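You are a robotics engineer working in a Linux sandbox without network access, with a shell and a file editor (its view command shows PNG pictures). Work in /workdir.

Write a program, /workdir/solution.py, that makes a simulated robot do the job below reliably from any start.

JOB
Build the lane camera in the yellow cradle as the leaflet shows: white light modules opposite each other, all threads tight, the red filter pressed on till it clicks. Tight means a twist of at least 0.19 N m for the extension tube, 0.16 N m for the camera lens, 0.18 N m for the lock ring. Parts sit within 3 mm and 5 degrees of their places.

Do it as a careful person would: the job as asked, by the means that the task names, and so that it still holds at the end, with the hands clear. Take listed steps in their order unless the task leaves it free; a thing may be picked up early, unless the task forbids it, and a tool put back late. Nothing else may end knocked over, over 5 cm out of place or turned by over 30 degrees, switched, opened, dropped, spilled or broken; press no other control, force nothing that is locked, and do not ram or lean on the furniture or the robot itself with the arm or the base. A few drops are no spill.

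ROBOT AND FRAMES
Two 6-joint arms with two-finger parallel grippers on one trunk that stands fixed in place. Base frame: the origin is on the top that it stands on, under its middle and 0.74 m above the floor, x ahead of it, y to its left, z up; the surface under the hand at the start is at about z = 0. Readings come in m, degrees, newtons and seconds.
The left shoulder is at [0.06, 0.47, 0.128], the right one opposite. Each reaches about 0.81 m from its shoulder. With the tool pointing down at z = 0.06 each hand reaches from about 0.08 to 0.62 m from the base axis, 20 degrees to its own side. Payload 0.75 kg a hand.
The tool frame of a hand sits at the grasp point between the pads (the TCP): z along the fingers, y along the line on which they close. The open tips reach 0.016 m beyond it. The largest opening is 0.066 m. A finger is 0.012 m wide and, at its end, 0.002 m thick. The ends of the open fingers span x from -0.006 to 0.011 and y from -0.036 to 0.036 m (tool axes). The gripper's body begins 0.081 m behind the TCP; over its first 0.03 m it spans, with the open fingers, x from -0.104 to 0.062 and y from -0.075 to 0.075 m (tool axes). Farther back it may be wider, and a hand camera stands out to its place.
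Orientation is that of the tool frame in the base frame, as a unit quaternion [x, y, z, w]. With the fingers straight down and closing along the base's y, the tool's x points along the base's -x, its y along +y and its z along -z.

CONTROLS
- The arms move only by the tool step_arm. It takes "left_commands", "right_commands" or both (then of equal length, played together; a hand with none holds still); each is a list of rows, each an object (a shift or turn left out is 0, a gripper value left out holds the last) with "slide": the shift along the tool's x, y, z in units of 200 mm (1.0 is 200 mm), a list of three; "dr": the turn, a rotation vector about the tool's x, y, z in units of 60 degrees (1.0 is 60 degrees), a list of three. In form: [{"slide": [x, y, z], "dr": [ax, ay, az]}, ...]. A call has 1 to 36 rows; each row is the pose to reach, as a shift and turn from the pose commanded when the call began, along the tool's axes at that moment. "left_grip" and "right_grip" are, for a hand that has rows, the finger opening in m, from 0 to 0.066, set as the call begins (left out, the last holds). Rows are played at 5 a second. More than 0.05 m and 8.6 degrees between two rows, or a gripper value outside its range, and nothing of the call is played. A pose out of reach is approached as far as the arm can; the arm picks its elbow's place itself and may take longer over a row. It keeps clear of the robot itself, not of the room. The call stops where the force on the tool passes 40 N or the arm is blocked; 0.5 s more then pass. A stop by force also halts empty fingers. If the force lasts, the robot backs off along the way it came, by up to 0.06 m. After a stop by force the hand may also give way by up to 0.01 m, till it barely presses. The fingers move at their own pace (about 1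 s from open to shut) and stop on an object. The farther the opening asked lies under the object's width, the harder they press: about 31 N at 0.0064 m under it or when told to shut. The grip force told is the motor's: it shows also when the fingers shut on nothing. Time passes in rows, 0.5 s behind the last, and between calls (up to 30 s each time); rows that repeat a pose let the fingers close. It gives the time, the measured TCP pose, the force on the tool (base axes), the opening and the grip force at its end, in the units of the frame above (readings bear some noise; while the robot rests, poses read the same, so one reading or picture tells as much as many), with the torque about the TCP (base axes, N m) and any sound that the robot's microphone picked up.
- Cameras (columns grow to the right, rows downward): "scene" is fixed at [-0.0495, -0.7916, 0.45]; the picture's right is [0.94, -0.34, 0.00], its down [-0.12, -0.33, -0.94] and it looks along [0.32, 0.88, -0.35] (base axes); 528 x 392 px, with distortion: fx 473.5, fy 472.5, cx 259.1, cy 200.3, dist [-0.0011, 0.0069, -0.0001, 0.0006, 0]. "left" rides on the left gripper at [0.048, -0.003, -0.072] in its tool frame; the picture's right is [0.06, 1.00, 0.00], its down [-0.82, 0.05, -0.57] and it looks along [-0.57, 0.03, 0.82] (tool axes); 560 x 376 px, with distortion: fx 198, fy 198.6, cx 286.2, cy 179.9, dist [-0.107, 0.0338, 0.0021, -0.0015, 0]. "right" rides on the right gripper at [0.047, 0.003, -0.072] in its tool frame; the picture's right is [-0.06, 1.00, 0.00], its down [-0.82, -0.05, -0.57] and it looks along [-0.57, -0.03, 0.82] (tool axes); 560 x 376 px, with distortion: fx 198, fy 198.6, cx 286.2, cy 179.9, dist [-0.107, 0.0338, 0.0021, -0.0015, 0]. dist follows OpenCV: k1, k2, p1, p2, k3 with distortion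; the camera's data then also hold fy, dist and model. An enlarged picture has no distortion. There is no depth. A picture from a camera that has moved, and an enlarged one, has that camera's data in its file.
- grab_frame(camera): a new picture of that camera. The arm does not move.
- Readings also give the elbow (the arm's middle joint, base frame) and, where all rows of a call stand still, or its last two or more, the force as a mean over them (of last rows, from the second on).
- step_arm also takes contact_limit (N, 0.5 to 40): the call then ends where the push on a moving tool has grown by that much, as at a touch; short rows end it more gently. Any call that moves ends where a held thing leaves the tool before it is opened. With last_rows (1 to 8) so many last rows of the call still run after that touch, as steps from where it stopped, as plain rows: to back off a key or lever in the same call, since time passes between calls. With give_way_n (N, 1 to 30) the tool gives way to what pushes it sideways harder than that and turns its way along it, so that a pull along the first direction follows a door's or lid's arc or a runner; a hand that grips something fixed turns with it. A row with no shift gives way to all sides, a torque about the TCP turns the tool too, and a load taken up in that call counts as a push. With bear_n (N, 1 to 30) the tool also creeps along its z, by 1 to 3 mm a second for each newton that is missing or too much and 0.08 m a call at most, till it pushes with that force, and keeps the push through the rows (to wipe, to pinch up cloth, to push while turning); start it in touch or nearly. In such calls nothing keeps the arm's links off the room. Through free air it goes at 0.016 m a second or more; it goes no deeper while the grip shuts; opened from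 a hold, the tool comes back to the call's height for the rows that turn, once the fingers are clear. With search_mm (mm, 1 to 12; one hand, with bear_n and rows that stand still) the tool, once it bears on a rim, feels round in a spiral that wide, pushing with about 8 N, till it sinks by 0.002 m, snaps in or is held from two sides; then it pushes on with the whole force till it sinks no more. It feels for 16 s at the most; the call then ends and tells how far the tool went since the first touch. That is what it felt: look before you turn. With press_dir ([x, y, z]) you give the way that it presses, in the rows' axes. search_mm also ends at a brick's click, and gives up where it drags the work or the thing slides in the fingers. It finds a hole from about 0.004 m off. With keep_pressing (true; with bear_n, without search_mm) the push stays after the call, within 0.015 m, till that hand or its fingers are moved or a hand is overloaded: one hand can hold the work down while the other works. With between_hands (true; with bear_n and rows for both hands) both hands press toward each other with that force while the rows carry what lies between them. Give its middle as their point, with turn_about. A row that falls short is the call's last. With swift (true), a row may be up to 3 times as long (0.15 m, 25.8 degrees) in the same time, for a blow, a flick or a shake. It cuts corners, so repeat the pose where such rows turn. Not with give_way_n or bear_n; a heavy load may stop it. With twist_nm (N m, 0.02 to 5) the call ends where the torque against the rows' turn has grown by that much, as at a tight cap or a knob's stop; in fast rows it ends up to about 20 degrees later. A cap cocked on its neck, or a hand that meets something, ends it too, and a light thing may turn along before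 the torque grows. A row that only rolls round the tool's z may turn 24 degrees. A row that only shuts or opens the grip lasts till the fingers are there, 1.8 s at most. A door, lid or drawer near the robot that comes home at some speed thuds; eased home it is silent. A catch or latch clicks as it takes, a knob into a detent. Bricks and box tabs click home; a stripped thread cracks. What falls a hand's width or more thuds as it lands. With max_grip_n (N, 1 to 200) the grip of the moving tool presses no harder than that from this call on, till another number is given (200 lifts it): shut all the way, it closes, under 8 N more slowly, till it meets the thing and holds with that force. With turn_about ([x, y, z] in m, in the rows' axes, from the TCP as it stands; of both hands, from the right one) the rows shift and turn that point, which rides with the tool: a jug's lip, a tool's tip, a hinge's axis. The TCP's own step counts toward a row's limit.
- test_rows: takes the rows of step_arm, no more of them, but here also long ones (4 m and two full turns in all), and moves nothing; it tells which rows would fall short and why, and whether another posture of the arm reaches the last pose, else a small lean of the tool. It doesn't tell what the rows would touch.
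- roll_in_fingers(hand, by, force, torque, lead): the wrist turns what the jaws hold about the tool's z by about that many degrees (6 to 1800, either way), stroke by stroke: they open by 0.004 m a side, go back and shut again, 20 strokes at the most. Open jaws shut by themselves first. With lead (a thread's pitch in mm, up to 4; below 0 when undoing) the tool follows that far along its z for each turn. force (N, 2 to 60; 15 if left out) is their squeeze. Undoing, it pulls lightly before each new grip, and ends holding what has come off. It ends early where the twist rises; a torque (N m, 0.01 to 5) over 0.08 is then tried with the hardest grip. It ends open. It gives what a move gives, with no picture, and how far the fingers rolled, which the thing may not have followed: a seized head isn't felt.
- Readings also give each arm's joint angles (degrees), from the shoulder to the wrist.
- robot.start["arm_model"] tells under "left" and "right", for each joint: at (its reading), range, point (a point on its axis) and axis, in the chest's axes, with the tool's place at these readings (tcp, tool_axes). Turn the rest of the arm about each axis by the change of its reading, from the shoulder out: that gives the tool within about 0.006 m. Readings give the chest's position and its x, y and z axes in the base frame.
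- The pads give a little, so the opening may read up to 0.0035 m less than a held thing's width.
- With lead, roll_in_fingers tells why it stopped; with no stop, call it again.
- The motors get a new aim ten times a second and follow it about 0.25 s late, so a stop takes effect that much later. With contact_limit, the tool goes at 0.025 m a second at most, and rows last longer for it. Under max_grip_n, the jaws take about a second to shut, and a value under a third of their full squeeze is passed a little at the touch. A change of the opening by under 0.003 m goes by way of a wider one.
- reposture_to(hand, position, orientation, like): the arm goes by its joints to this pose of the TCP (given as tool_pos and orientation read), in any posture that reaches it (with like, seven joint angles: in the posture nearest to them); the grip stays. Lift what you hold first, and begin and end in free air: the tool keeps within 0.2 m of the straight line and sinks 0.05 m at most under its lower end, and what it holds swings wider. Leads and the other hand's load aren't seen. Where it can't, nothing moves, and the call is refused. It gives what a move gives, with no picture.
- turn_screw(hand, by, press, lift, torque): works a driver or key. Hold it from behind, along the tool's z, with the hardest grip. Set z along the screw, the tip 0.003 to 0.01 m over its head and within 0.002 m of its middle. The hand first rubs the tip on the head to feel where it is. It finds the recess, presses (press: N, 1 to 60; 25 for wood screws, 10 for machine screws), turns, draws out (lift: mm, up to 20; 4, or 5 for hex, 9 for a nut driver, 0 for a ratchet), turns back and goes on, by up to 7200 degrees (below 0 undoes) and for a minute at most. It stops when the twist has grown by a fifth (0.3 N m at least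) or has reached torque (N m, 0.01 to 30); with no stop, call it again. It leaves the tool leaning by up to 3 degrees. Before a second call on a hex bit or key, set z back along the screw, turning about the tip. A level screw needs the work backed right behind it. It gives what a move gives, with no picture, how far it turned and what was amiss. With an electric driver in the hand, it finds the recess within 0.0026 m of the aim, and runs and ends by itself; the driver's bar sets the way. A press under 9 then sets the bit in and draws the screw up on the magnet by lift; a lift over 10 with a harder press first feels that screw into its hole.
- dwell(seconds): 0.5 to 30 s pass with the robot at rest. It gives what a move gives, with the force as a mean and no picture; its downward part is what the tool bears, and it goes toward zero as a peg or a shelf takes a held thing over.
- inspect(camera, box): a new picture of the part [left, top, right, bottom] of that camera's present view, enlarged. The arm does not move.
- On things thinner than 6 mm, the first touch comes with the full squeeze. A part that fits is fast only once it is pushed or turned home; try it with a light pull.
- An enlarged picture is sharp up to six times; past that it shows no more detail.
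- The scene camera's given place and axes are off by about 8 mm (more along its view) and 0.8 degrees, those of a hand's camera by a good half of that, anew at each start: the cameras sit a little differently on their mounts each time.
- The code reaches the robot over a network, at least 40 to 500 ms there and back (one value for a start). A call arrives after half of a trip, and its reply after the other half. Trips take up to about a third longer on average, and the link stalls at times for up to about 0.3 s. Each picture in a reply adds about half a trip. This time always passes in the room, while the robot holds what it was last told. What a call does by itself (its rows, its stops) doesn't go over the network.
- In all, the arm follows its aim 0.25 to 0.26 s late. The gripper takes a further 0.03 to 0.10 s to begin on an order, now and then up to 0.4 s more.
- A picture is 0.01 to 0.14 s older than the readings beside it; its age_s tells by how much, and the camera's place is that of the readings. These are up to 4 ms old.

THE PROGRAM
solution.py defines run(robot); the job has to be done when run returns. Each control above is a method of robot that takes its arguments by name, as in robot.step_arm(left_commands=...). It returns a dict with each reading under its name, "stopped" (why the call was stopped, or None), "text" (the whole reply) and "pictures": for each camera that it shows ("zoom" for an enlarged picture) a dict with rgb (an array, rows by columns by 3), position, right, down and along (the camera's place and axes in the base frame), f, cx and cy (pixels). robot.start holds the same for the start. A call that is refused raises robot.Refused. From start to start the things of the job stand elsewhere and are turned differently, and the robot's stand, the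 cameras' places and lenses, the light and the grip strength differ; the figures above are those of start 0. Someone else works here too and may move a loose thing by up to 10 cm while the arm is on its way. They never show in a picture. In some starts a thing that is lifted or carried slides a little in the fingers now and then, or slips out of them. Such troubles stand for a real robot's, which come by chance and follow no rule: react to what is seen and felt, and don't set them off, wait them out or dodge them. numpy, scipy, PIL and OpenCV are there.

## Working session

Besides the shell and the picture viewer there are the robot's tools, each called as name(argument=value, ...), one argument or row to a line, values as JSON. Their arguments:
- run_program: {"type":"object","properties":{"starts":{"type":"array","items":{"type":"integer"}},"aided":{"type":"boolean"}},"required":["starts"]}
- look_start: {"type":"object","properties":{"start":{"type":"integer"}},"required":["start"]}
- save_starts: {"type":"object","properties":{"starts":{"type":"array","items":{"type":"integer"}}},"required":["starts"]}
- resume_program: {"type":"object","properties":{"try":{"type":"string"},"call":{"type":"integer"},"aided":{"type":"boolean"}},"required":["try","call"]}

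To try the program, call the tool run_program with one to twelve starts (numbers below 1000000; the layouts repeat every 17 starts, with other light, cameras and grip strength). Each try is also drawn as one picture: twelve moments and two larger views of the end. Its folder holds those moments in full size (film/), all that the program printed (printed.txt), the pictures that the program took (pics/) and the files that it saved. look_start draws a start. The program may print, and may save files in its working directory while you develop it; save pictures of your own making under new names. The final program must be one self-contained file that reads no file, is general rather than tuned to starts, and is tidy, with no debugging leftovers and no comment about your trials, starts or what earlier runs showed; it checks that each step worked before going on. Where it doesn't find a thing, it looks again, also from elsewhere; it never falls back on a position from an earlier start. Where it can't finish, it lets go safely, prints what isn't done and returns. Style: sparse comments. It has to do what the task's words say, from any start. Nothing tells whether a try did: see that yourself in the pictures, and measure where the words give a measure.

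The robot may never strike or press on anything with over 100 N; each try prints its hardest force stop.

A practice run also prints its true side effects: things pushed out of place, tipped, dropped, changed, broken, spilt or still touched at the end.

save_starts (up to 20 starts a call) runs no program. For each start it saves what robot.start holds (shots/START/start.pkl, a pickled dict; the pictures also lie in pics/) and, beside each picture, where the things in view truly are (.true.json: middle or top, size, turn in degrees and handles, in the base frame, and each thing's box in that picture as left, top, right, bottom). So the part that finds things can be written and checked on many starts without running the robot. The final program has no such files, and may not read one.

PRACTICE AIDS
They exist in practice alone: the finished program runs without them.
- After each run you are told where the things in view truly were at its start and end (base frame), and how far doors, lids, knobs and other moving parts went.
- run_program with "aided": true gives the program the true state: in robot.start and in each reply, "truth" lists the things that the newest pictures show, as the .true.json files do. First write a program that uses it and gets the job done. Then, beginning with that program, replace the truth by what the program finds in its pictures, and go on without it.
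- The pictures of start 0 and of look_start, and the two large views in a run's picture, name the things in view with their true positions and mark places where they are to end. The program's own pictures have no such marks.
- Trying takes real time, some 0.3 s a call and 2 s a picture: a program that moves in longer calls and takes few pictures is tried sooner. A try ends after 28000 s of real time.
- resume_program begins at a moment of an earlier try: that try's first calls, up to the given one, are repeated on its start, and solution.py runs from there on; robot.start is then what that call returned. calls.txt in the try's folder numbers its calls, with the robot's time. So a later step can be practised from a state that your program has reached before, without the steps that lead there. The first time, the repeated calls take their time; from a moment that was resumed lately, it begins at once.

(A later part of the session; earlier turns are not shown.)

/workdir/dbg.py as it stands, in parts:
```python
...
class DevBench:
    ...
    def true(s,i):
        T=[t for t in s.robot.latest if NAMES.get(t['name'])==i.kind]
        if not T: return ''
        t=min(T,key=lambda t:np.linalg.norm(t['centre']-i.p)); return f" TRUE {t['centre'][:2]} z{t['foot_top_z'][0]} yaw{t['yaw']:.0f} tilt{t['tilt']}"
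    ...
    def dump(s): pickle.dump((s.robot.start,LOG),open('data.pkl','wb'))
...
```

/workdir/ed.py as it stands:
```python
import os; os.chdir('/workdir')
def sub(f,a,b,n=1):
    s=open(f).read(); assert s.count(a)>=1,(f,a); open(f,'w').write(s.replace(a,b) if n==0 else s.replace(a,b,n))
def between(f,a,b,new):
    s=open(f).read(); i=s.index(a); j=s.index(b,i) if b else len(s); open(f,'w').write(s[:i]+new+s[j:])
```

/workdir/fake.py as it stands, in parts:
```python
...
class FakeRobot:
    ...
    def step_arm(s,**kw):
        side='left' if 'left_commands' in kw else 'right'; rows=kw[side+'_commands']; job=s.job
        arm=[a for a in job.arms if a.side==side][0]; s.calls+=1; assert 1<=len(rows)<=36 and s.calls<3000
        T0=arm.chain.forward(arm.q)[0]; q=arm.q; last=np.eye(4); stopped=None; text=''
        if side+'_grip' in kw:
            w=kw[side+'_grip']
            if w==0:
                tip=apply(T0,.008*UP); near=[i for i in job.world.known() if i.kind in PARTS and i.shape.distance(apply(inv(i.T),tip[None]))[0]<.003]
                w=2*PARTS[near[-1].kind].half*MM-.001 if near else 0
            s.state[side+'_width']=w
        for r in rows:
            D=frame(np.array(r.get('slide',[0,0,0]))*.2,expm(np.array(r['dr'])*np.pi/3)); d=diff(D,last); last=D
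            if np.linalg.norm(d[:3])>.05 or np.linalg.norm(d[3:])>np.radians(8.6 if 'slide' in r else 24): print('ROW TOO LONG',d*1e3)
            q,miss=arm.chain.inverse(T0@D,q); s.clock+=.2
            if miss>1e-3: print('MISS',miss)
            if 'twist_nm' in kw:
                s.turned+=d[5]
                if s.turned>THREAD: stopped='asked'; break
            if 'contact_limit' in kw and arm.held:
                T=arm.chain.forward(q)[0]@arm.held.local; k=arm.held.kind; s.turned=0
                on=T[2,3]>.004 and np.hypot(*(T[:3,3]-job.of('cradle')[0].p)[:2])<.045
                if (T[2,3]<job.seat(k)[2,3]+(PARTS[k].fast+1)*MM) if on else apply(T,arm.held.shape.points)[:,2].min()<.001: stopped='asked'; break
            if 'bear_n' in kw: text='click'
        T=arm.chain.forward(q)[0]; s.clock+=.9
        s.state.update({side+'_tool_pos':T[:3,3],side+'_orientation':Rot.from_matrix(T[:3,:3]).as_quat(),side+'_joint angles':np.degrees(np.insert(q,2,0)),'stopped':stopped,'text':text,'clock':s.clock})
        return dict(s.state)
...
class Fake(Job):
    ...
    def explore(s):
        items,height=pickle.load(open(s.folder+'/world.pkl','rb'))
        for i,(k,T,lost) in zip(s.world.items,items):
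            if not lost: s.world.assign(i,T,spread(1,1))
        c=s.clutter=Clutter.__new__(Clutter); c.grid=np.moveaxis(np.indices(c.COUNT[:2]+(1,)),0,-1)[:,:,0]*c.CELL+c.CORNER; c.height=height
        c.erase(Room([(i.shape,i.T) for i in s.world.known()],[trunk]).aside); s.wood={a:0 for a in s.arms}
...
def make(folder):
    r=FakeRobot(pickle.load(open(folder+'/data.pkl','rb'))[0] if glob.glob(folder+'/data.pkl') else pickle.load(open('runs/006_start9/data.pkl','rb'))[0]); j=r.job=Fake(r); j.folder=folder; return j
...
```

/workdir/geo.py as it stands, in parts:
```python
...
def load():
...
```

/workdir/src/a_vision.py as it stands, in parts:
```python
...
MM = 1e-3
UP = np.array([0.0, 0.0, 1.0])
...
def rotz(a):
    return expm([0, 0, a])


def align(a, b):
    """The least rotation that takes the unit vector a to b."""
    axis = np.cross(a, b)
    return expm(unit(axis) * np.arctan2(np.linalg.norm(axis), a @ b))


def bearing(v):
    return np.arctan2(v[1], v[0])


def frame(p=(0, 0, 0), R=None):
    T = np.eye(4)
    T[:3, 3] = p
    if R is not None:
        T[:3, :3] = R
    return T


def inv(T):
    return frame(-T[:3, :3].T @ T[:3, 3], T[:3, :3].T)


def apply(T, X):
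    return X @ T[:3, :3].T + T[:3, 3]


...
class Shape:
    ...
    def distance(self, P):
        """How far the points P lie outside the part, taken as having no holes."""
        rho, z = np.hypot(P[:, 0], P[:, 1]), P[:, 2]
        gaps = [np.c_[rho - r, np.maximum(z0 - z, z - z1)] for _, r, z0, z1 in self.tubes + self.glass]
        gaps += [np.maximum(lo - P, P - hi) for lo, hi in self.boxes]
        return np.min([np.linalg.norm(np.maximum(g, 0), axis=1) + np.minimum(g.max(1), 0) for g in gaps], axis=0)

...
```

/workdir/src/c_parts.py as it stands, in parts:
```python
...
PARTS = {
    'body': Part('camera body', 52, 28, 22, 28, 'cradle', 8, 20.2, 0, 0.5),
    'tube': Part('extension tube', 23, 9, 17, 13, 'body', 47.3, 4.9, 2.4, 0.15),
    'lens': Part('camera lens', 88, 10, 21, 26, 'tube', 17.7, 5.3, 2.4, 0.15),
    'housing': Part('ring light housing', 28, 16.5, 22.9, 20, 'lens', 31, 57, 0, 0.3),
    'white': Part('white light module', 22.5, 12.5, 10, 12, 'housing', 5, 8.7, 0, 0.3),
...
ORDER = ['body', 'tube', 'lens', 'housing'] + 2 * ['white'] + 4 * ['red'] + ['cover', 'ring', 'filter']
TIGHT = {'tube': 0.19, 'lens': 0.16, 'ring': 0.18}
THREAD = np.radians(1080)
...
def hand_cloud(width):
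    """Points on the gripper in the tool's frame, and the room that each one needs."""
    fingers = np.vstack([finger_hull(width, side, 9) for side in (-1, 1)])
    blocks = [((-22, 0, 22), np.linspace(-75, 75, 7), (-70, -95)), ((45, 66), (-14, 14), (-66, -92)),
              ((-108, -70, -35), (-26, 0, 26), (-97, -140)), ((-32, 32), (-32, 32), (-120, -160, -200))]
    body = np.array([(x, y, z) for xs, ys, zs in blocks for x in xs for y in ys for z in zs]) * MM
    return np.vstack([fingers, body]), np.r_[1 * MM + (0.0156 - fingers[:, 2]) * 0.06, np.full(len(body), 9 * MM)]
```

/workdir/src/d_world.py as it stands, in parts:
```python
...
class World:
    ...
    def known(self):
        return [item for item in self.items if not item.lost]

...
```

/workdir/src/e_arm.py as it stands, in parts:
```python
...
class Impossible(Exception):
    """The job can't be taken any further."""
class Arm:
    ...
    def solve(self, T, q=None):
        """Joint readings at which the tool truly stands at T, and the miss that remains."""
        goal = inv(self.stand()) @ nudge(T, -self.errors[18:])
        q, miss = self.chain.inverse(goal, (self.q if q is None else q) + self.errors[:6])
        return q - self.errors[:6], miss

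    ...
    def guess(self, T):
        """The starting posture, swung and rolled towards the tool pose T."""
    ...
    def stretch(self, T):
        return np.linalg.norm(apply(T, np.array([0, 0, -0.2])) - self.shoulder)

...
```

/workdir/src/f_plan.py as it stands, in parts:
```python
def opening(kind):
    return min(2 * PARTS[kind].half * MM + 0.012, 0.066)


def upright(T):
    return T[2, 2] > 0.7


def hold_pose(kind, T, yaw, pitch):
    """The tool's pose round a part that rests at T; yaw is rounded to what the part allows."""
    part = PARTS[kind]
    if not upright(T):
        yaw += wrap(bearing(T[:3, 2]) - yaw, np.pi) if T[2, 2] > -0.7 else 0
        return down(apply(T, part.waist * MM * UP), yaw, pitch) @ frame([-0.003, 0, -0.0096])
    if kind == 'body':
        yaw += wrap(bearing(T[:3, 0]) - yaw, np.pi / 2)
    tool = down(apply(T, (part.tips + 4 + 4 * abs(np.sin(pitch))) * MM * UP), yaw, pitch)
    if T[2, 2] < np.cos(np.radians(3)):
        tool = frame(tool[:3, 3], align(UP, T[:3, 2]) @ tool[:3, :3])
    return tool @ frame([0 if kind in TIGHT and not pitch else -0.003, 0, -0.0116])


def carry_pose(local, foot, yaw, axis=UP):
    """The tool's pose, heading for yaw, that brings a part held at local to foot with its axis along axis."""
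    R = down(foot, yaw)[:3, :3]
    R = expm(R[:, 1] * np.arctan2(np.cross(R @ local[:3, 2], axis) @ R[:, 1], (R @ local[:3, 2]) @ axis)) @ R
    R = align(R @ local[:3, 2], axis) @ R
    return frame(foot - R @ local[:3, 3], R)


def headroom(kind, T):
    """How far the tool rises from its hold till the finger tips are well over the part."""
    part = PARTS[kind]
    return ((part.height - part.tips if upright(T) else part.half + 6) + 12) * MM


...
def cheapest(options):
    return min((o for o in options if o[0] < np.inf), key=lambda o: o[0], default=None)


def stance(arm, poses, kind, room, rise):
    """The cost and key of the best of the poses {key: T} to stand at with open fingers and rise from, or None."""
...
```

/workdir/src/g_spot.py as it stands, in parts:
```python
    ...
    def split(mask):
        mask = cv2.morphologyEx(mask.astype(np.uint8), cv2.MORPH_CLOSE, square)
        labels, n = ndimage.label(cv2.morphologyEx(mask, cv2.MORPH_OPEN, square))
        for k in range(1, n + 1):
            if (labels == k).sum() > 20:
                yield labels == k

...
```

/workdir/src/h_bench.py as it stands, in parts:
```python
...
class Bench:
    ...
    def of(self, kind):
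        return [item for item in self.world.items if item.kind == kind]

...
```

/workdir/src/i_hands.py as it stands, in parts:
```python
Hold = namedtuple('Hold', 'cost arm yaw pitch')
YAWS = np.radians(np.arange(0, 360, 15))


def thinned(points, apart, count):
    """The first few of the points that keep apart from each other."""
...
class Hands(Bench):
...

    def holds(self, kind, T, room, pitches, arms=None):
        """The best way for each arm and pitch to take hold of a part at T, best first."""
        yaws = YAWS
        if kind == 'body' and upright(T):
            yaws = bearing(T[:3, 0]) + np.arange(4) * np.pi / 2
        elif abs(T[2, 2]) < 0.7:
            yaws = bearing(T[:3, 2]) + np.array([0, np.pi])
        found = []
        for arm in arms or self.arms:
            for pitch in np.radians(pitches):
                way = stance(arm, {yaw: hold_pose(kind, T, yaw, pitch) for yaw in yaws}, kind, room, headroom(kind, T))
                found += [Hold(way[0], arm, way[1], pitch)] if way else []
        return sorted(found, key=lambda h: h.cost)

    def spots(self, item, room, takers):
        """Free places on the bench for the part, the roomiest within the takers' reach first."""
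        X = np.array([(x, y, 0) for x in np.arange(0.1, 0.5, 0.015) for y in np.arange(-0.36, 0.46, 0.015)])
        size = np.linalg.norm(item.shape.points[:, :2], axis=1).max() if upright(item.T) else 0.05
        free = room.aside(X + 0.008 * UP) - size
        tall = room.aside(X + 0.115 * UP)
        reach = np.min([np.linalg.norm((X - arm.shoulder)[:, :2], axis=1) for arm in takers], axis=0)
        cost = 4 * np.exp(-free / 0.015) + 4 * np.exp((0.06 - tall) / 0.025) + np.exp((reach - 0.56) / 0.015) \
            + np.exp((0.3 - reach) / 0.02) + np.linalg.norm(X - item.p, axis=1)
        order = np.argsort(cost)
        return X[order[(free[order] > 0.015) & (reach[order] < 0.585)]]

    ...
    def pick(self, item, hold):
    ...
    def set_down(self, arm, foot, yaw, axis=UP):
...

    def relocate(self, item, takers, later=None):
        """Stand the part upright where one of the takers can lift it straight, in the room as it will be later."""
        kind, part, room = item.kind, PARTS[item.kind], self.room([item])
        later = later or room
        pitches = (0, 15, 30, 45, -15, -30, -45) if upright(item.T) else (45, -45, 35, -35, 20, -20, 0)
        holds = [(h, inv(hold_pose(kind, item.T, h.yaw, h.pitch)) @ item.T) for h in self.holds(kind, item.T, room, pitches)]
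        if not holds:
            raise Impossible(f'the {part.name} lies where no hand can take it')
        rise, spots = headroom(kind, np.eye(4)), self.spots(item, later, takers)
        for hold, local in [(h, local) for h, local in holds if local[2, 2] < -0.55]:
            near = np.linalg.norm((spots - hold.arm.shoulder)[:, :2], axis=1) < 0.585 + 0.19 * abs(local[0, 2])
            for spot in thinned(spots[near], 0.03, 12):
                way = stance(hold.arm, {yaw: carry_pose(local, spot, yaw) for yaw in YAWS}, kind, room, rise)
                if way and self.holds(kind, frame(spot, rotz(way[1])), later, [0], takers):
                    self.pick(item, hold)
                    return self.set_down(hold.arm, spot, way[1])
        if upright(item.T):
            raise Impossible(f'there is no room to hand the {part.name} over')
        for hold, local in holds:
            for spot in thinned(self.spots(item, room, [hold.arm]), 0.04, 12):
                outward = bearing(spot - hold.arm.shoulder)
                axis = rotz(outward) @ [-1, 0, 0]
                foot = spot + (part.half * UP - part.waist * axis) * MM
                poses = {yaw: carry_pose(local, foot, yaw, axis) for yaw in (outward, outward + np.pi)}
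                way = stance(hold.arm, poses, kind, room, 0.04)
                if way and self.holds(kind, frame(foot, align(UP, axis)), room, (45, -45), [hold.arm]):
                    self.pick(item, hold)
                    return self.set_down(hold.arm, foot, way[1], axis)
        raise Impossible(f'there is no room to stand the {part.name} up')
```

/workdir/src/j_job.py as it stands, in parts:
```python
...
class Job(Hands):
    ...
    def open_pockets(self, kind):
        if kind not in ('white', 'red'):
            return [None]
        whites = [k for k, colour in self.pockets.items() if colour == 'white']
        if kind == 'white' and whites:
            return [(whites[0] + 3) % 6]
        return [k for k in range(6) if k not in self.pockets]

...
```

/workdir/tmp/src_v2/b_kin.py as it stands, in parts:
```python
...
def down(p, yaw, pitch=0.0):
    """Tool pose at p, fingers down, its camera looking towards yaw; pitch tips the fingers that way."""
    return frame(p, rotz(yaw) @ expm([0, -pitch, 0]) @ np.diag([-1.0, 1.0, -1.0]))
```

```bash
cd /workdir && (timeout 400 python3 fake.py runs/017_start9 -v > tmp/f9.txt 2>&1 &) ; timeout 400 python3 fake.py runs/017_start8 -v > tmp/f8.txt 2>&1; sleep 5; cat tmp/f8.txt tmp/f9.txt
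```

```text
===== runs/017_start8
 pick body [440.  51.   0.] left 1.1 [201.   0.]
 pick tube [444. 235.   0.] left 1.0 [210.   0.]
 pick lens [233. 408.  -0.] left 0.1 [330.   0.]
 pick housing [155. 165.  -0.] left 0.0 [285.   0.]
 pick white [190.  56.  -0.] left 1.4 [225.   0.]
 pick white [ 131. -168.    0.] right 0.0 [75.  0.]
  down white [130.  90.   0.] [0. 0. 1.]
 pick white [130.  90.   1.] left 0.0 [285.   0.]
 pick red [ 94. -87.   0.] left 0.4 [285.   0.]
 pick red [ 376. -298.    0.] right 0.2 [ 30. -15.]
  down red [145. -45.   0.] [0. 0. 1.]
 pick red [145. -45.   1.] left 0.0 [285.   0.]
 pick red [233.  15.   1.] right 0.5 [75. 30.]
Trying again: the fingers did not close on the red light module
 pick red [233.  15.   1.] right 0.5 [75. 30.]
Trying again: the fingers did not close on the red light module
 pick red [233.  15.   1.] right 0.5 [75. 30.]
Trying again: the fingers did not close on the red light module
 pick red [233.  15.   1.] right 0.5 [75. 30.]
Trying again: the fingers did not close on the red light module
 pick red [233.  15.   1.] right 0.5 [75. 30.]
Trying again: the fingers did not close on the red light module
 pick red [233.  15.   1.] right 0.5 [75. 30.]
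Trying again: the fingers did not close on the red light module
 pick red [233.  15.   1.] right 0.5 [75. 30.]
Trying again: the fingers did not close on the red light module
 pick red [233.  15.   1.] right 0.5 [75. 30.]
Trying again: the fingers did not close on the red light module
FAIL Impossible('repeated tries have failed')
cpu 35 calls 245 clock 530 pics 120
===== runs/017_start9
 pick body [410. 145.   0.] left 0.0 [302.   0.]
 pick tube [318. 346.  -0.] left 0.1 [345.   0.]
 pick lens [128.   2.  -0.] right 0.3 [45.  0.]
 pick housing [ 144. -158.   -0.] right 0.0 [75.  0.]
 pick white [ 160. -340.   -0.] right 0.2 [15.  0.]
 pick white [222. -51.   0.] right 0.7 [60. 30.]
Trying again: the fingers did not close on the white light module
 pick white [222. -51.   0.] right 0.7 [60. 30.]
Trying again: the fingers did not close on the white light module
 pick white [222. -51.   0.] right 0.7 [60. 30.]
Trying again: the fingers did not close on the white light module
 pick white [222. -51.   0.] right 0.7 [60. 30.]
Trying again: the fingers did not close on the white light module
 pick white [222. -51.   0.] right 0.7 [60. 30.]
Trying again: the fingers did not close on the white light module
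 pick white [222. -51.   0.] right 0.7 [60. 30.]
Trying again: the fingers did not close on the white light module
 pick white [222. -51.   0.] right 0.7 [60. 30.]
Trying again: the fingers did not close on the white light module
 pick white [222. -51.   0.] right 0.7 [60. 30.]
Trying again: the fingers did not close on the white light module
FAIL Impossible('repeated tries have failed')
cpu 23 calls 178 clock 367 pics 76
```

View /workdir/start0/pics/000_scene.png

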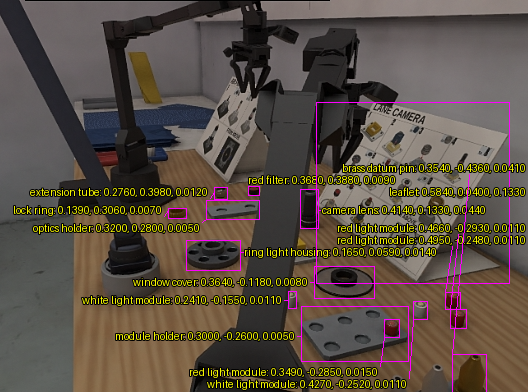

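```bash
cd /workdir && python3 - <<'E'
exec(open('ed.py').read())
sub('fake.py',"tip=apply(T0,.008*UP); near=[i for i in job.world.known() if i.kind in PARTS and i.shape.distance(apply(inv(i.T),tip[None]))[0]<.003]",
"tip=apply(T0,np.array([.003,0,.013])); near=sorted([(i.shape.distance(apply(inv(i.T),tip[None]))[0],i) for i in job.world.known() if i.kind in PARTS and not i.fitted],key=lambda a:-a[0]); near=[i for d,i in near if d<.002]")
E
(timeout 500 python3 fake.py runs/017_start9 runs/016_start4 -v > tmp/f9.txt 2>&1 &) ; timeout 500 python3 fake.py runs/017_start8 runs/016_start6 -v > tmp/f8.txt 2>&1; sleep 15; cat tmp/f8.txt tmp/f9.txt
```

```text
===== runs/017_start8
 pick body [440.  51.   0.] left 1.1 [201.   0.]
 pick tube [444. 235.   0.] left 1.0 [210.   0.]
 pick lens [233. 408.  -0.] left 0.1 [330.   0.]
 pick housing [155. 165.  -0.] left 0.0 [285.   0.]
 pick white [190.  56.  -0.] left 1.4 [225.   0.]
 pick white [ 131. -168.    0.] right 0.0 [75.  0.]
  down white [130.  90.   0.] [0. 0. 1.]
 pick white [130.  90.   1.] left 0.0 [285.   0.]
 pick red [ 94. -87.   0.] left 0.4 [285.   0.]
 pick red [ 376. -298.    0.] right 0.2 [ 30. -15.]
  down red [145. -45.   0.] [0. 0. 1.]
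 pick red [145. -45.   1.] left 0.0 [285.   0.]
 pick red [233.  15.   1.] right 0.5 [75. 30.]
  down red [160. -45.   0.] [0. 0. 1.]
 pick red [160. -45.   1.] left 0.0 [285.   0.]
 pick red [ 173. -275.   -0.] right 0.0 [60.  0.]
  down red [160. -45.   0.] [0. 0. 1.]
 pick red [160. -45.   1.] left 0.0 [285.   0.]
 pick cover [328. -80.  -0.] right 0.1 [45.  0.]
  down cover [160. -45.   0.] [0. 0. 1.]
 pick cover [160. -45.   1.] left 0.1 [285.   0.]
 pick ring [305. 208.  -0.] left 1.1 [60.  0.]
 pick filter [306. 388.   0.] left 0.3 [270.   0.]
cpu 39 calls 323 clock 744 pics 168
===== runs/016_start6
 pick body [216. 107.   0.] left 0.0 [271.   0.]
 pick tube [396. 461.  -0.] left 0.6 [75.  0.]
 pick lens [172. 285.   0.] left 0.1 [300.   0.]
 pick housing [112. 171.  -0.] left 0.0 [285.   0.]
 pick white [216. 167.  -0.] left 0.1 [270.   0.]
 pick white [109.  53.   0.] left 0.4 [345.   0.]
 pick red [124. -97.   0.] left 0.5 [270.   0.]
 pick red [ 190. -125.    0.] right 0.2 [ 90. -15.]
  down red [145. 105.   0.] [0. 0. 1.]
 pick red [145. 105.   1.] left 0.0 [285.   0.]
 pick red [270. 379.   0.] left 0.9 [330.  30.]
  down red [145. 120.   0.] [0. 0. 1.]
 pick red [145. 120.   1.] left 0.0 [285.   0.]
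 pick red [455.  23.   0.] left 1.0 [315.  30.]
  down red [145. 105.   0.] [0. 0. 1.]
 pick red [145. 105.   1.] left 0.0 [285.   0.]
 pick cover [400. 122.  -0.] left 0.2 [285.   0.]
 pick ring [303. 174.  -0.] left 0.7 [315. -15.]
  down ring [145. 120.   0.] [0. 0. 1.]
 pick ring [145. 120.   1.] left 0.2 [285.   0.]
 pick filter [240. 227.  -0.] right 1.4 [75. 45.]
   lack 5 right [238. 221.  76.] None
  down filter [145. 120.   0.] [0. 0. 1.]
 pick filter [145. 120.  -5.] left 0.2 [285.   0.]
cpu 33 calls 318 clock 712 pics 168
===== runs/017_start9
 pick body [410. 145.   0.] left 0.0 [302.   0.]
 pick tube [318. 346.  -0.] left 0.1 [345.   0.]
 pick lens [128.   2.  -0.] right 0.3 [45.  0.]
 pick housing [ 144. -158.   -0.] right 0.0 [75.  0.]
 pick white [ 160. -340.   -0.] right 0.2 [15.  0.]
 pick white [222. -51.   0.] right 0.7 [60. 30.]
  down white [115. 120.   0.] [0. 0. 1.]
 pick white [115. 120.   1.] left 0.0 [285.   0.]
 pick red [ 433. -369.    0.] right 0.0 [15.  0.]
 pick red [ 289. -156.    0.] right 0.7 [300.   0.]
 pick red [ 508. -281.    0.] right 0.8 [90.  0.]
 pick red [326.  81.   0.] left 0.5 [300.  30.]
  down red [ 130. -120.    0.] [0. 0. 1.]
 pick red [ 130. -120.    1.] right 0.0 [75.  0.]
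 pick cover [ 414. -156.   -0.] right 0.1 [45.  0.]
 pick ring [412.  21.  -0.] left 1.6 [255.  30.]
  down ring [ 130. -120.    0.] [0. 0. 1.]
 pick ring [ 130. -120.    1.] right 0.2 [75.  0.]
 pick filter [225.  59.   0.] right 1.8 [180.   0.]
cpu 32 calls 296 clock 667 pics 154
===== runs/016_start4
 pick body [112. 186.  -0.] left 0.0 [287.   0.]
 pick tube [195. 110.   0.] left 0.1 [285.   0.]
 pick lens [227.  40.   0.] left 0.2 [345.   0.]
 pick housing [168. -75.   0.] left 0.2 [285.   0.]
 pick white [423. 140.   0.] left 3.1 [75.  0.]
 pick white [387.  63.   0.] left 2.9 [210.  30.]
  down white [160. -30.   0.] [0. 0. 1.]
 pick white [160. -30.   1.] left 0.0 [285.   0.]
 pick red [100. 110.   0.] left 0.0 [270.   0.]
 pick red [ 404. -294.    0.] right 0.1 [15.  0.]
  down red [160. -45.   0.] [0. 0. 1.]
 pick red [160. -45.   1.] left 0.0 [285.   0.]
 pick red [431. -63.   0.] right 0.5 [45. 30.]
  down red [160. -30.   0.] [0. 0. 1.]
 pick red [160. -30.   1.] left 0.0 [285.   0.]
 pick red [ 146. -167.    0.] right 0.0 [75.  0.]
  down red [160. -45.   0.] [0. 0. 1.]
 pick red [160. -45.   1.] left 0.0 [285.   0.]
 pick cover [334. -79.  -0.] right 0.1 [45.  0.]
  down cover [160. -45.   0.] [0. 0. 1.]
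 pick cover [160. -45.   1.] left 0.1 [285.   0.]
 pick ring [281. 434.   0.] left 0.2 [345.   0.]
 pick filter [568. 369.  -0.] left 1.3 [ 60. -30.]
   lack 5 left [572. 376.  74.] None
  down filter [490. 435.   0.] [0. 0. 1.]
 pick filter [490. 435.  -5.] left 0.2 [0. 0.]
cpu 36 calls 333 clock 749 pics 175
```

```bash
cd /workdir && python3 - <<'E'
import json,glob
for s in range(17):
    f=glob.glob(f'shots/{s}/pics/*scene*.true.json')
    if not f: print(s,'none'); continue
    seen={}
    for g in glob.glob(f'shots/{s}/pics/*.true.json'):
        d=json.load(open(g))
        d=d if isinstance(d,list) else d.get('things',d)
        for t in d:
            seen[(t['name'],tuple(t['centre']))]=t
    for k,t in seen.items():
        if t.get('tilt',0)>2 and 'leaflet' not in t['name'] or 'cradle' in t['name']: print(s,{a:b for a,b in t.items() if a not in('box','handles')})
E
```

```text
2 {'name': 'extension tube', 'centre': [0.251, 0.053, 0.013], 'size': [0.034, 0.034, 0.023], 'yaw': -164.0, 'tilt': 7, 'foot_top_z': [-0.001, 0.027]}
3 {'name': 'camera lens', 'centre': [0.242, 0.372, 0.024], 'size': [0.042, 0.042, 0.088], 'yaw': -141.0, 'tilt': 86, 'foot_top_z': [-0.008, 0.055]}
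14 {'name': 'camera lens', 'centre': [0.495, 0.226, 0.02], 'size': [0.042, 0.042, 0.088], 'yaw': -117.0, 'tilt': 96, 'foot_top_z': [-0.006, 0.045]}
15 {'name': 'camera lens', 'centre': [0.437, 0.197, 0.02], 'size': [0.042, 0.042, 0.088], 'yaw': -116.0, 'tilt': 96, 'foot_top_z': [-0.008, 0.047]}
16 {'name': 'camera lens', 'centre': [0.45, 0.313, 0.019], 'size': [0.042, 0.042, 0.088], 'yaw': 102.0, 'tilt': 96, 'foot_top_z': [-0.014, 0.053]}
```

```bash
cd /workdir && cat > tmp/dl.py <<'E'
import sys; sys.argv=['x']
exec(open('fake.py').read().split("if __name__")[0])
np.set_printoptions(precision=2)
for f in ('runs/016_start14','runs/016_start16'):
    j=make(f); j.explore()
    print(f,[(i.kind,(i.p*1e3).round(),round(i.T[2,2],2)) for i in j.world.known() if i.T[2,2]<.9 or i.kind=='cradle'])
    it=j.of('lens')[0]; print(it.p,it.T[:3,2],np.degrees(bearing(it.T[:3,2])))
    room=j.room([it])
    print(np.degrees(j.arms[0].chain.range))
    for arm in j.arms[:1]:
      for pitch in (60,45,35,20,0,-20,-35,-45,-60):
        for yaw in bearing(it.T[:3,2])+np.array([0,np.pi]):
            T=hold_pose('lens',it.T,yaw,np.radians(pitch)); q,miss=arm.solve(T,arm.guess(T)); pts,needs=hand_cloud(opening('lens'))
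            print(arm.side,pitch,round(np.degrees(yaw)),'l22',round((inv(T)@it.T)[2,2],2),'stretch',round(arm.stretch(T),3),'miss',round(miss,4),np.degrees(q).round(),'gap',round((room.distance(apply(T,pts))-needs).min()*1e3), stance(arm,{0:T},'lens',room,headroom('lens',it.T)))
E
python3 tmp/dl.py
```

```text
runs/016_start14 [('cradle', array([307., -21.,  -0.]), np.float64(1.0)), ('lens', array([455., 246.,  24.]), np.float64(-0.06))]
[0.45 0.25 0.02] [ 0.88 -0.47 -0.06] -28.269465762826883
[[-175.  175.]
 [-104.   70.]
 [   2.  178.]
 [-175.  175.]
 [-105.  126.]
 [-175.  175.]]
left 60 -28 l22 0.89 stretch 0.3 miss 0.0 [ 30.  19. 132.   3. -31.  -2.] gap -7 None
left 60 152 l22 -0.84 stretch 0.66 miss 0.1318 [  29.   70.    4.    2.  126. -175.] gap -6 None
left 45 -28 l22 0.75 stretch 0.337 miss 0.0 [ 30.  16. 124.  16.  -5. -15.] gap 13 None
left 45 152 l22 -0.67 stretch 0.628 miss 0.0603 [  29.   70.   10.    1.  126. -175.] gap 8 None
left 35 -28 l22 0.62 stretch 0.368 miss 0.0 [ 30.  16. 116.  -4.  12.   5.] gap 14 (np.float64(0.6273500427983444), 0)
left 35 152 l22 -0.53 stretch 0.601 miss 0.0135 [  29.   65.   25.    1.  124. -175.] gap 14 None
left 20 -28 l22 0.39 stretch 0.421 miss 0.0 [ 30.  21. 103.  -1.  36.   2.] gap 14 (np.float64(0.22243654202834298), 0)
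left 20 152 l22 -0.29 stretch 0.556 miss 0.014 [  29.   46.   58.    0.   96. -175.] gap 14 None
left 0 -28 l22 0.06 stretch 0.494 miss 0.0 [29. 32. 82. -0. 66.  1.] gap 16 (np.float64(0.02121005706123132), 0)
left 0 152 l22 0.06 stretch 0.488 miss 0.0134 [  30.   31.   84.   -0.   65. -175.] gap 16 None
left -20 -28 l22 -0.29 stretch 0.562 miss 0.0 [29. 48. 55.  0. 97.  1.] gap 15 (np.float64(0.3924621490799507), 0)
left -20 152 l22 0.39 stretch 0.415 miss 0.0105 [  30.   20.  105.   -1.   35. -175.] gap 15 None
left -35 -28 l22 -0.53 stretch 0.606 miss 0.0255 [ 29.  70.  11.   1. 126.   1.] gap 12 None
left -35 152 l22 0.62 stretch 0.363 miss 0.0 [  30.   16.  118.   -5.   11. -174.] gap 14 None
left -45 -28 l22 -0.67 stretch 0.631 miss 0.0626 [ 29.  70.  10.   1. 126.   1.] gap 7 None
left -45 152 l22 0.75 stretch 0.332 miss 0.0537 [  30.   16.  125.   12.   -6. -175.] gap 0 None
left -60 -28 l22 -0.84 stretch 0.663 miss 0.1334 [ 29.  70.   3.   1. 126.   1.] gap -29 None
left -60 152 l22 0.89 stretch 0.297 miss 0.0235 [  30.   20.  133.    3.  -32. -175.] gap -29 None
runs/016_start16 [('cradle', array([313.,  31.,  -0.]), np.float64(1.0)), ('body', array([137., -57.,  13.]), np.float64(0.06)), ('lens', array([414., 315.,  19.]), np.float64(-0.11))]
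[0.41 0.31 0.02] [ 0.98  0.14 -0.11] 8.09583482168931
[[-175.  175.]
 [-104.   70.]
 [   2.  178.]
 [-175.  175.]
 [-105.  126.]
 [-175.  175.]]
left 60 8 l22 0.91 stretch 0.268 miss 0.0 [  41.   17.  139. -115.   46.  154.] gap -9 None
left 60 188 l22 -0.81 stretch 0.572 miss 0.0009 [  13.   60.   50.   22.  126. -156.] gap -9 None
left 45 8 l22 0.78 stretch 0.294 miss 0.0 [ 36.  11. 133. -90.  30. 124.] gap 7 (np.float64(6.899492116075004), 0)
left 45 188 l22 -0.63 stretch 0.542 miss 0.0 [  14.   48.   64.   16.  109. -158.] gap -9 None
left 35 8 l22 0.66 stretch 0.318 miss 0.0 [ 33.  10. 128. -59.  26.  91.] gap 8 (np.float64(2.9256654927773775), 0)
left 35 188 l22 -0.48 stretch 0.518 miss 0.0 [  15.   41.   74.   13.   98. -159.] gap -9 None
left 20 8 l22 0.44 stretch 0.361 miss 0.0 [ 27.  12. 118. -20.  35.  51.] gap 8 (np.float64(0.598710350076604), 0)
left 20 188 l22 -0.24 stretch 0.478 miss 0.0 [  18.   31.   87.    9.   80. -157.] gap -9 None
left 0 8 l22 0.11 stretch 0.423 miss 0.0 [ 22.  20. 103.   0.  57.  30.] gap -8 None
left 0 188 l22 0.11 stretch 0.418 miss 0.0 [  22.   19.  104.   -0.   57. -150.] gap 0 None
left -20 8 l22 -0.24 stretch 0.482 miss 0.0 [17. 32. 86.  9. 81. 23.] gap -9 None
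left -20 188 l22 0.44 stretch 0.356 miss 0.0 [  28.   12.  119.  -21.   34. -128.] gap 9 (np.float64(1.5046016356515703), 0)
left -35 8 l22 -0.48 stretch 0.522 miss 0.0 [15. 42. 72. 13. 98. 21.] gap -9 None
left -35 188 l22 0.66 stretch 0.314 miss 0.0 [ 33.  10. 129. -61.  26. -86.] gap 8 (np.float64(3.8654203777267773), 0)
left -45 8 l22 -0.63 stretch 0.546 miss 0.0 [ 14.  50.  63.  16. 110.  21.] gap -9 None
left -45 188 l22 0.78 stretch 0.29 miss 0.0 [ 37.  12. 134. -92.  30. -53.] gap -6 None
left -60 8 l22 -0.81 stretch 0.575 miss 0.0031 [ 13.  61.  48.  22. 126.  25.] gap -35 None
left -60 188 l22 0.91 stretch 0.266 miss 0.0 [  42.   18.  139. -116.   47.  -24.] gap -35 None
```

```bash
cd /workdir && python3 - <<'E'
exec(open('ed.py').read())
f='src/i_hands.py'
between(f,"    def holds(","    def spots(",'''    def holds(self, kind, T, room, pitches, arms=None):
        """The best way for each arm and pitch to take hold of a part at T, best first."""
        found = []
        for pitch in np.radians(pitches):
            yaws = YAWS
            if kind == 'body' and upright(T):
                yaws = bearing(T[:3, 0]) + np.arange(4) * np.pi / 2
            elif not upright(T):
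                yaws = bearing(T[:3, 2]) + np.array([np.pi * (pitch > 0)] if pitches is TIPPING else [0, np.pi])
            for arm in arms or self.arms:
                way = stance(arm, {yaw: hold_pose(kind, T, yaw, pitch) for yaw in yaws}, kind, room, headroom(kind, T))
                found += [Hold(way[0], arm, way[1], pitch)] if way else []
        return sorted(found, key=lambda h: h.cost)

''')
sub(f,"YAWS = np.radians(np.arange(0, 360, 15))\n","YAWS = np.radians(np.arange(0, 360, 15))\nTIPPING = (-45, -40, 45, 51)  # pitches towards a lying part's foot, from which the hand can stand it up\n")
between(f,"    def relocate(",None,'''    def relocate(self, item, takers, later=None):
        """Stand the part upright where one of the takers can lift it straight, in the room as it will be later."""
        kind, room = item.kind, self.room([item])
        later = later or room
        rise, spots = headroom(kind, np.eye(4)), self.spots(item, later, takers)
        for hold in self.holds(kind, item.T, room, (0, 15, 30, 45, -15, -30, -45) if upright(item.T) else TIPPING):
            local = inv(hold_pose(kind, item.T, hold.yaw, hold.pitch)) @ item.T
            near = np.linalg.norm((spots - hold.arm.shoulder)[:, :2], axis=1) < 0.585 + 0.19 * abs(local[0, 2])
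            for spot in thinned(spots[near], 0.03, 16):
                way = stance(hold.arm, {yaw: carry_pose(local, spot, yaw) for yaw in YAWS}, kind, room, rise)
                if way and self.holds(kind, frame(spot, rotz(way[1])), later, [0], takers):
                    self.pick(item, hold)
                    return self.set_down(hold.arm, spot, way[1])
        if upright(item.T):
            raise Impossible(f'there is no room to hand the {PARTS[kind].name} over')
        self.lay_ready(item, room)

    def lay_ready(self, item, room):
        """Move a lying part to where, and turn it so that, a hand can tip it onto its foot."""
        kind, part = item.kind, PARTS[item.kind]
        for hold in self.holds(kind, item.T, room, (0, 20, -20, 35, -35, 50)):
            local, options = inv(hold_pose(kind, item.T, hold.yaw, hold.pitch)) @ item.T, []
            for spot in thinned(self.spots(item, room, [hold.arm]), 0.05, 10):
                for yaw in YAWS[::2]:
                    axis = rotz(yaw)[:, 0]
                    foot = spot + (part.half * UP - part.waist * axis) * MM
                    way = stance(hold.arm, {0: carry_pose(local, foot, yaw + np.pi * (local[0, 2] > 0), axis)}, kind, room, 0.04)
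                    after = way and self.holds(kind, frame(foot, align(UP, axis)), room, TIPPING)
                    if after:
                        options.append((way[0] + after[0].cost + 2 / len(after), foot, yaw + np.pi * (local[0, 2] > 0), axis))
            if options:
                self.pick(item, hold)
                return self.set_down(hold.arm, *cheapest(options)[1:])
        raise Impossible(f'there is no room to stand the {part.name} up')
''')
sub('src/f_plan.py' if 'def hold_pose' in open('src/f_plan.py').read() else 'src/e_arm.py',"    tool = down(apply(T, (part.tips + 4 + 4 * abs(np.sin(pitch))) * MM * UP), yaw, pitch)","    tool = down(apply(T, (part.tips + 4 + (kind not in COLOURS) * 4 * abs(np.sin(pitch))) * MM * UP), yaw, pitch)")
sub('src/c_parts.py',"TIGHT = {","COLOURS = ('white', 'red')\nTIGHT = {")
sub('src/j_job.py',"if kind not in ('white', 'red'):","if kind not in COLOURS:")
# false lying things in old worlds
import pickle,numpy as np
E
cat > tmp/fixw.py <<'E'
import pickle,json,glob,numpy as np,cv2
def truth(s,name):
    for g in glob.glob(f'shots/{s}/pics/*.true.json'):
        d=json.load(open(g)); d=d if isinstance(d,list) else d.get('things',d)
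        for t in d:
            if t['name']==name: return t
for f,s,kind,name in (('runs/016_start16',16,'body','camera body'),('runs/015_start0',0,'tube','extension tube'),('runs/016_start3',3,'lens','camera lens')):
    items,h=pickle.load(open(f+'/world.pkl','rb')); t=truth(s,name); print(t)
    for i,(k,T,l) in enumerate(items):
        if k==kind:
            T=np.eye(4); T[:2,3]=t['centre'][:2]; T[:3,:3]=cv2.Rodrigues(np.array([0,0,np.radians(t['yaw'])]))[0]
            if kind=='lens':
                print('lens', T)
                continue
            items[i]=(k,T,False)
    pickle.dump((items,h),open(f+'/world.pkl','wb'))
E
python3 tmp/fixw.py; ls runs/016_start3
```

```text
{'name': 'camera body', 'centre': [0.14, -0.074, 0.026], 'size': [0.044, 0.044, 0.052], 'yaw': -173.0, 'tilt': 0, 'foot_top_z': [0.0, 0.052], 'box': [209, 249, 245, 291]}
{'name': 'extension tube', 'centre': [0.276, 0.398, 0.012], 'size': [0.034, 0.034, 0.023], 'yaw': -90.0, 'tilt': 0, 'foot_top_z': [0.0, 0.023], 'box': [214, 187, 227, 199]}
{'name': 'camera lens', 'centre': [0.242, 0.372, 0.024], 'size': [0.042, 0.042, 0.088], 'yaw': -141.0, 'tilt': 86, 'foot_top_z': [-0.008, 0.055], 'box': [153, 215, 170, 226]}
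lens [[-0.77714596  0.62932039  0.          0.242     ]
 [-0.62932039 -0.77714596 -0.          0.372     ]
 [-0.          0.          1.          0.        ]
 [ 0.          0.          0.          1.        ]]
calls.txt
data.pkl
film
film.png
map.png
pics
printed.txt
solution.py
v001_.jpg
v011_.jpg
v016_.jpg
v021_.jpg
v026_.jpg
v030_.jpg
v031_.jpg
v032_.jpg
v034_.jpg
v035_.jpg
v038_.jpg
v041_.jpg
v043_.jpg
v047_.jpg
v050_.jpg
v053_.jpg
v054_.jpg
v058_.jpg
v060_.jpg
v063_.jpg
v065_.jpg
v071_.jpg
v072_.jpg
v075_.jpg
world.pkl
```

```bash
cd /workdir && (timeout 550 python3 fake.py runs/016_start14 runs/016_start2 > tmp/f9.txt 2>&1 &) ; timeout 550 python3 fake.py runs/016_start16 runs/015_start0 > tmp/f8.txt 2>&1; sleep 25; cat tmp/f8.txt tmp/f9.txt
```

```text
===== runs/016_start16
 pick lens [414. 315.  19.] left 0.6 [ 8. 20.]
  down lens [132. 128.  21.] [ 1. -1.  0.]
 pick lens [132. 128.  22.] left 0.9 [-60. -40.]
  down lens [145. 105.   0.] [0. 0. 1.]
  down housing [145.  90.   0.] [0. 0. 1.]
 pick white [ 423. -371.    0.] right 0.2 [ 15. -15.]
  down white [130. 120.   0.] [0. 0. 1.]
 pick red [ 271. -364.    0.] right 0.8 [ 60. -30.]
  down red [130. 120.   0.] [0. 0. 1.]
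 pick red [ 506. -214.    0.] right 0.2 [30. 15.]
  down red [130. 120.   0.] [0. 0. 1.]
  down cover [130. 105.   0.] [0. 0. 1.]
FAIL Impossible('there is no room to hand the lock ring over')
cpu 33 calls 295 clock 677 pics 161
===== runs/015_start0
  down white [130. 105.   0.] [0. 0. 1.]
 pick red [ 490. -253.    0.] right 0.4 [15. 15.]
  down red [130. 120.   0.] [0. 0. 1.]
 pick red [ 450. -300.   13.] right 1.4 [ 19. -40.]
Trying again: out of reach
 pick red [ 450. -300.   13.] right 1.4 [ 19. -40.]
Trying again: out of reach
 pick red [ 450. -300.   13.] right 1.4 [ 19. -40.]
Trying again: out of reach
 pick red [ 450. -300.   13.] right 1.4 [ 19. -40.]
Trying again: out of reach
 pick red [ 450. -300.   13.] right 1.4 [ 19. -40.]
Trying again: out of reach
 pick red [ 450. -300.   13.] right 1.4 [ 19. -40.]
Trying again: out of reach
 pick red [ 450. -300.   13.] right 1.4 [ 19. -40.]
Trying again: out of reach
 pick red [ 450. -300.   13.] right 1.4 [ 19. -40.]
Trying again: out of reach
FAIL Impossible('repeated tries have failed')
cpu 22 calls 209 clock 464 pics 106
```

```bash
cd /workdir && sleep 20; cat tmp/f9.txt; ps aux | grep fake | head -3
```

```text
===== runs/016_start14
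  down lens [ 87. 143.  21.] [ 1. -1.  0.]
 pick lens [ 87. 143.  22.] left 1.1 [-60. -40.]
  down lens [100. 120.   0.] [0. 0. 1.]
 pick white [244.  -0.   2.] right 2.7 [330.  45.]
   lack 11 right [239.   3.  80.] None
  down white [ 130. -120.    0.] [0. 0. 1.]
   lack 6 right [ 133. -115.   47.] white
 pick red [416.  78.   1.] left 1.8 [180.   0.]
 pick red [ 323. -420.    0.] right 1.4 [ 45. -30.]
  down red [ 130. -120.    0.] [0. 0. 1.]
 pick ring [274.  91.  -0.] left 0.8 [300.  30.]
  down ring [ 130. -120.    0.] [0. 0. 1.]
 pick filter [590. 191.  -0.] left 0.6 [330.  30.]
   lack 4 left [587. 193.  77.] None
  down filter [ 130. -120.    0.] [0. 0. 1.]
   lack 6 left [ 130. -117.   46.] filter
cpu 49 calls 333 clock 773 pics 175
===== runs/016_start2
 pick white [ 573. -167.   -0.] right 0.2 [30. 15.]
  down white [160. -30.   0.] [0. 0. 1.]
  down white [160. -30.   0.] [0. 0. 1.]
  down red [160. -45.   0.] [0. 0. 1.]
  down red [160. -45.   0.] [0. 0. 1.]
  down red [160. -45.   0.] [0. 0. 1.]
 pick red [ 56. -70.   0.] right 0.5 [90. 30.]
  down red [160. -45.   0.] [0. 0. 1.]
 pick cover [397. -15.  -1.] left 3.3 [180.   0.]
   lack 9 left [307.  77. 207.] cover
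cpu 32 calls 337 clock 767 pics 175
agent     4307  0.0  0.0   4320  2676 ?        S    05:57   0:00 grep fake
```

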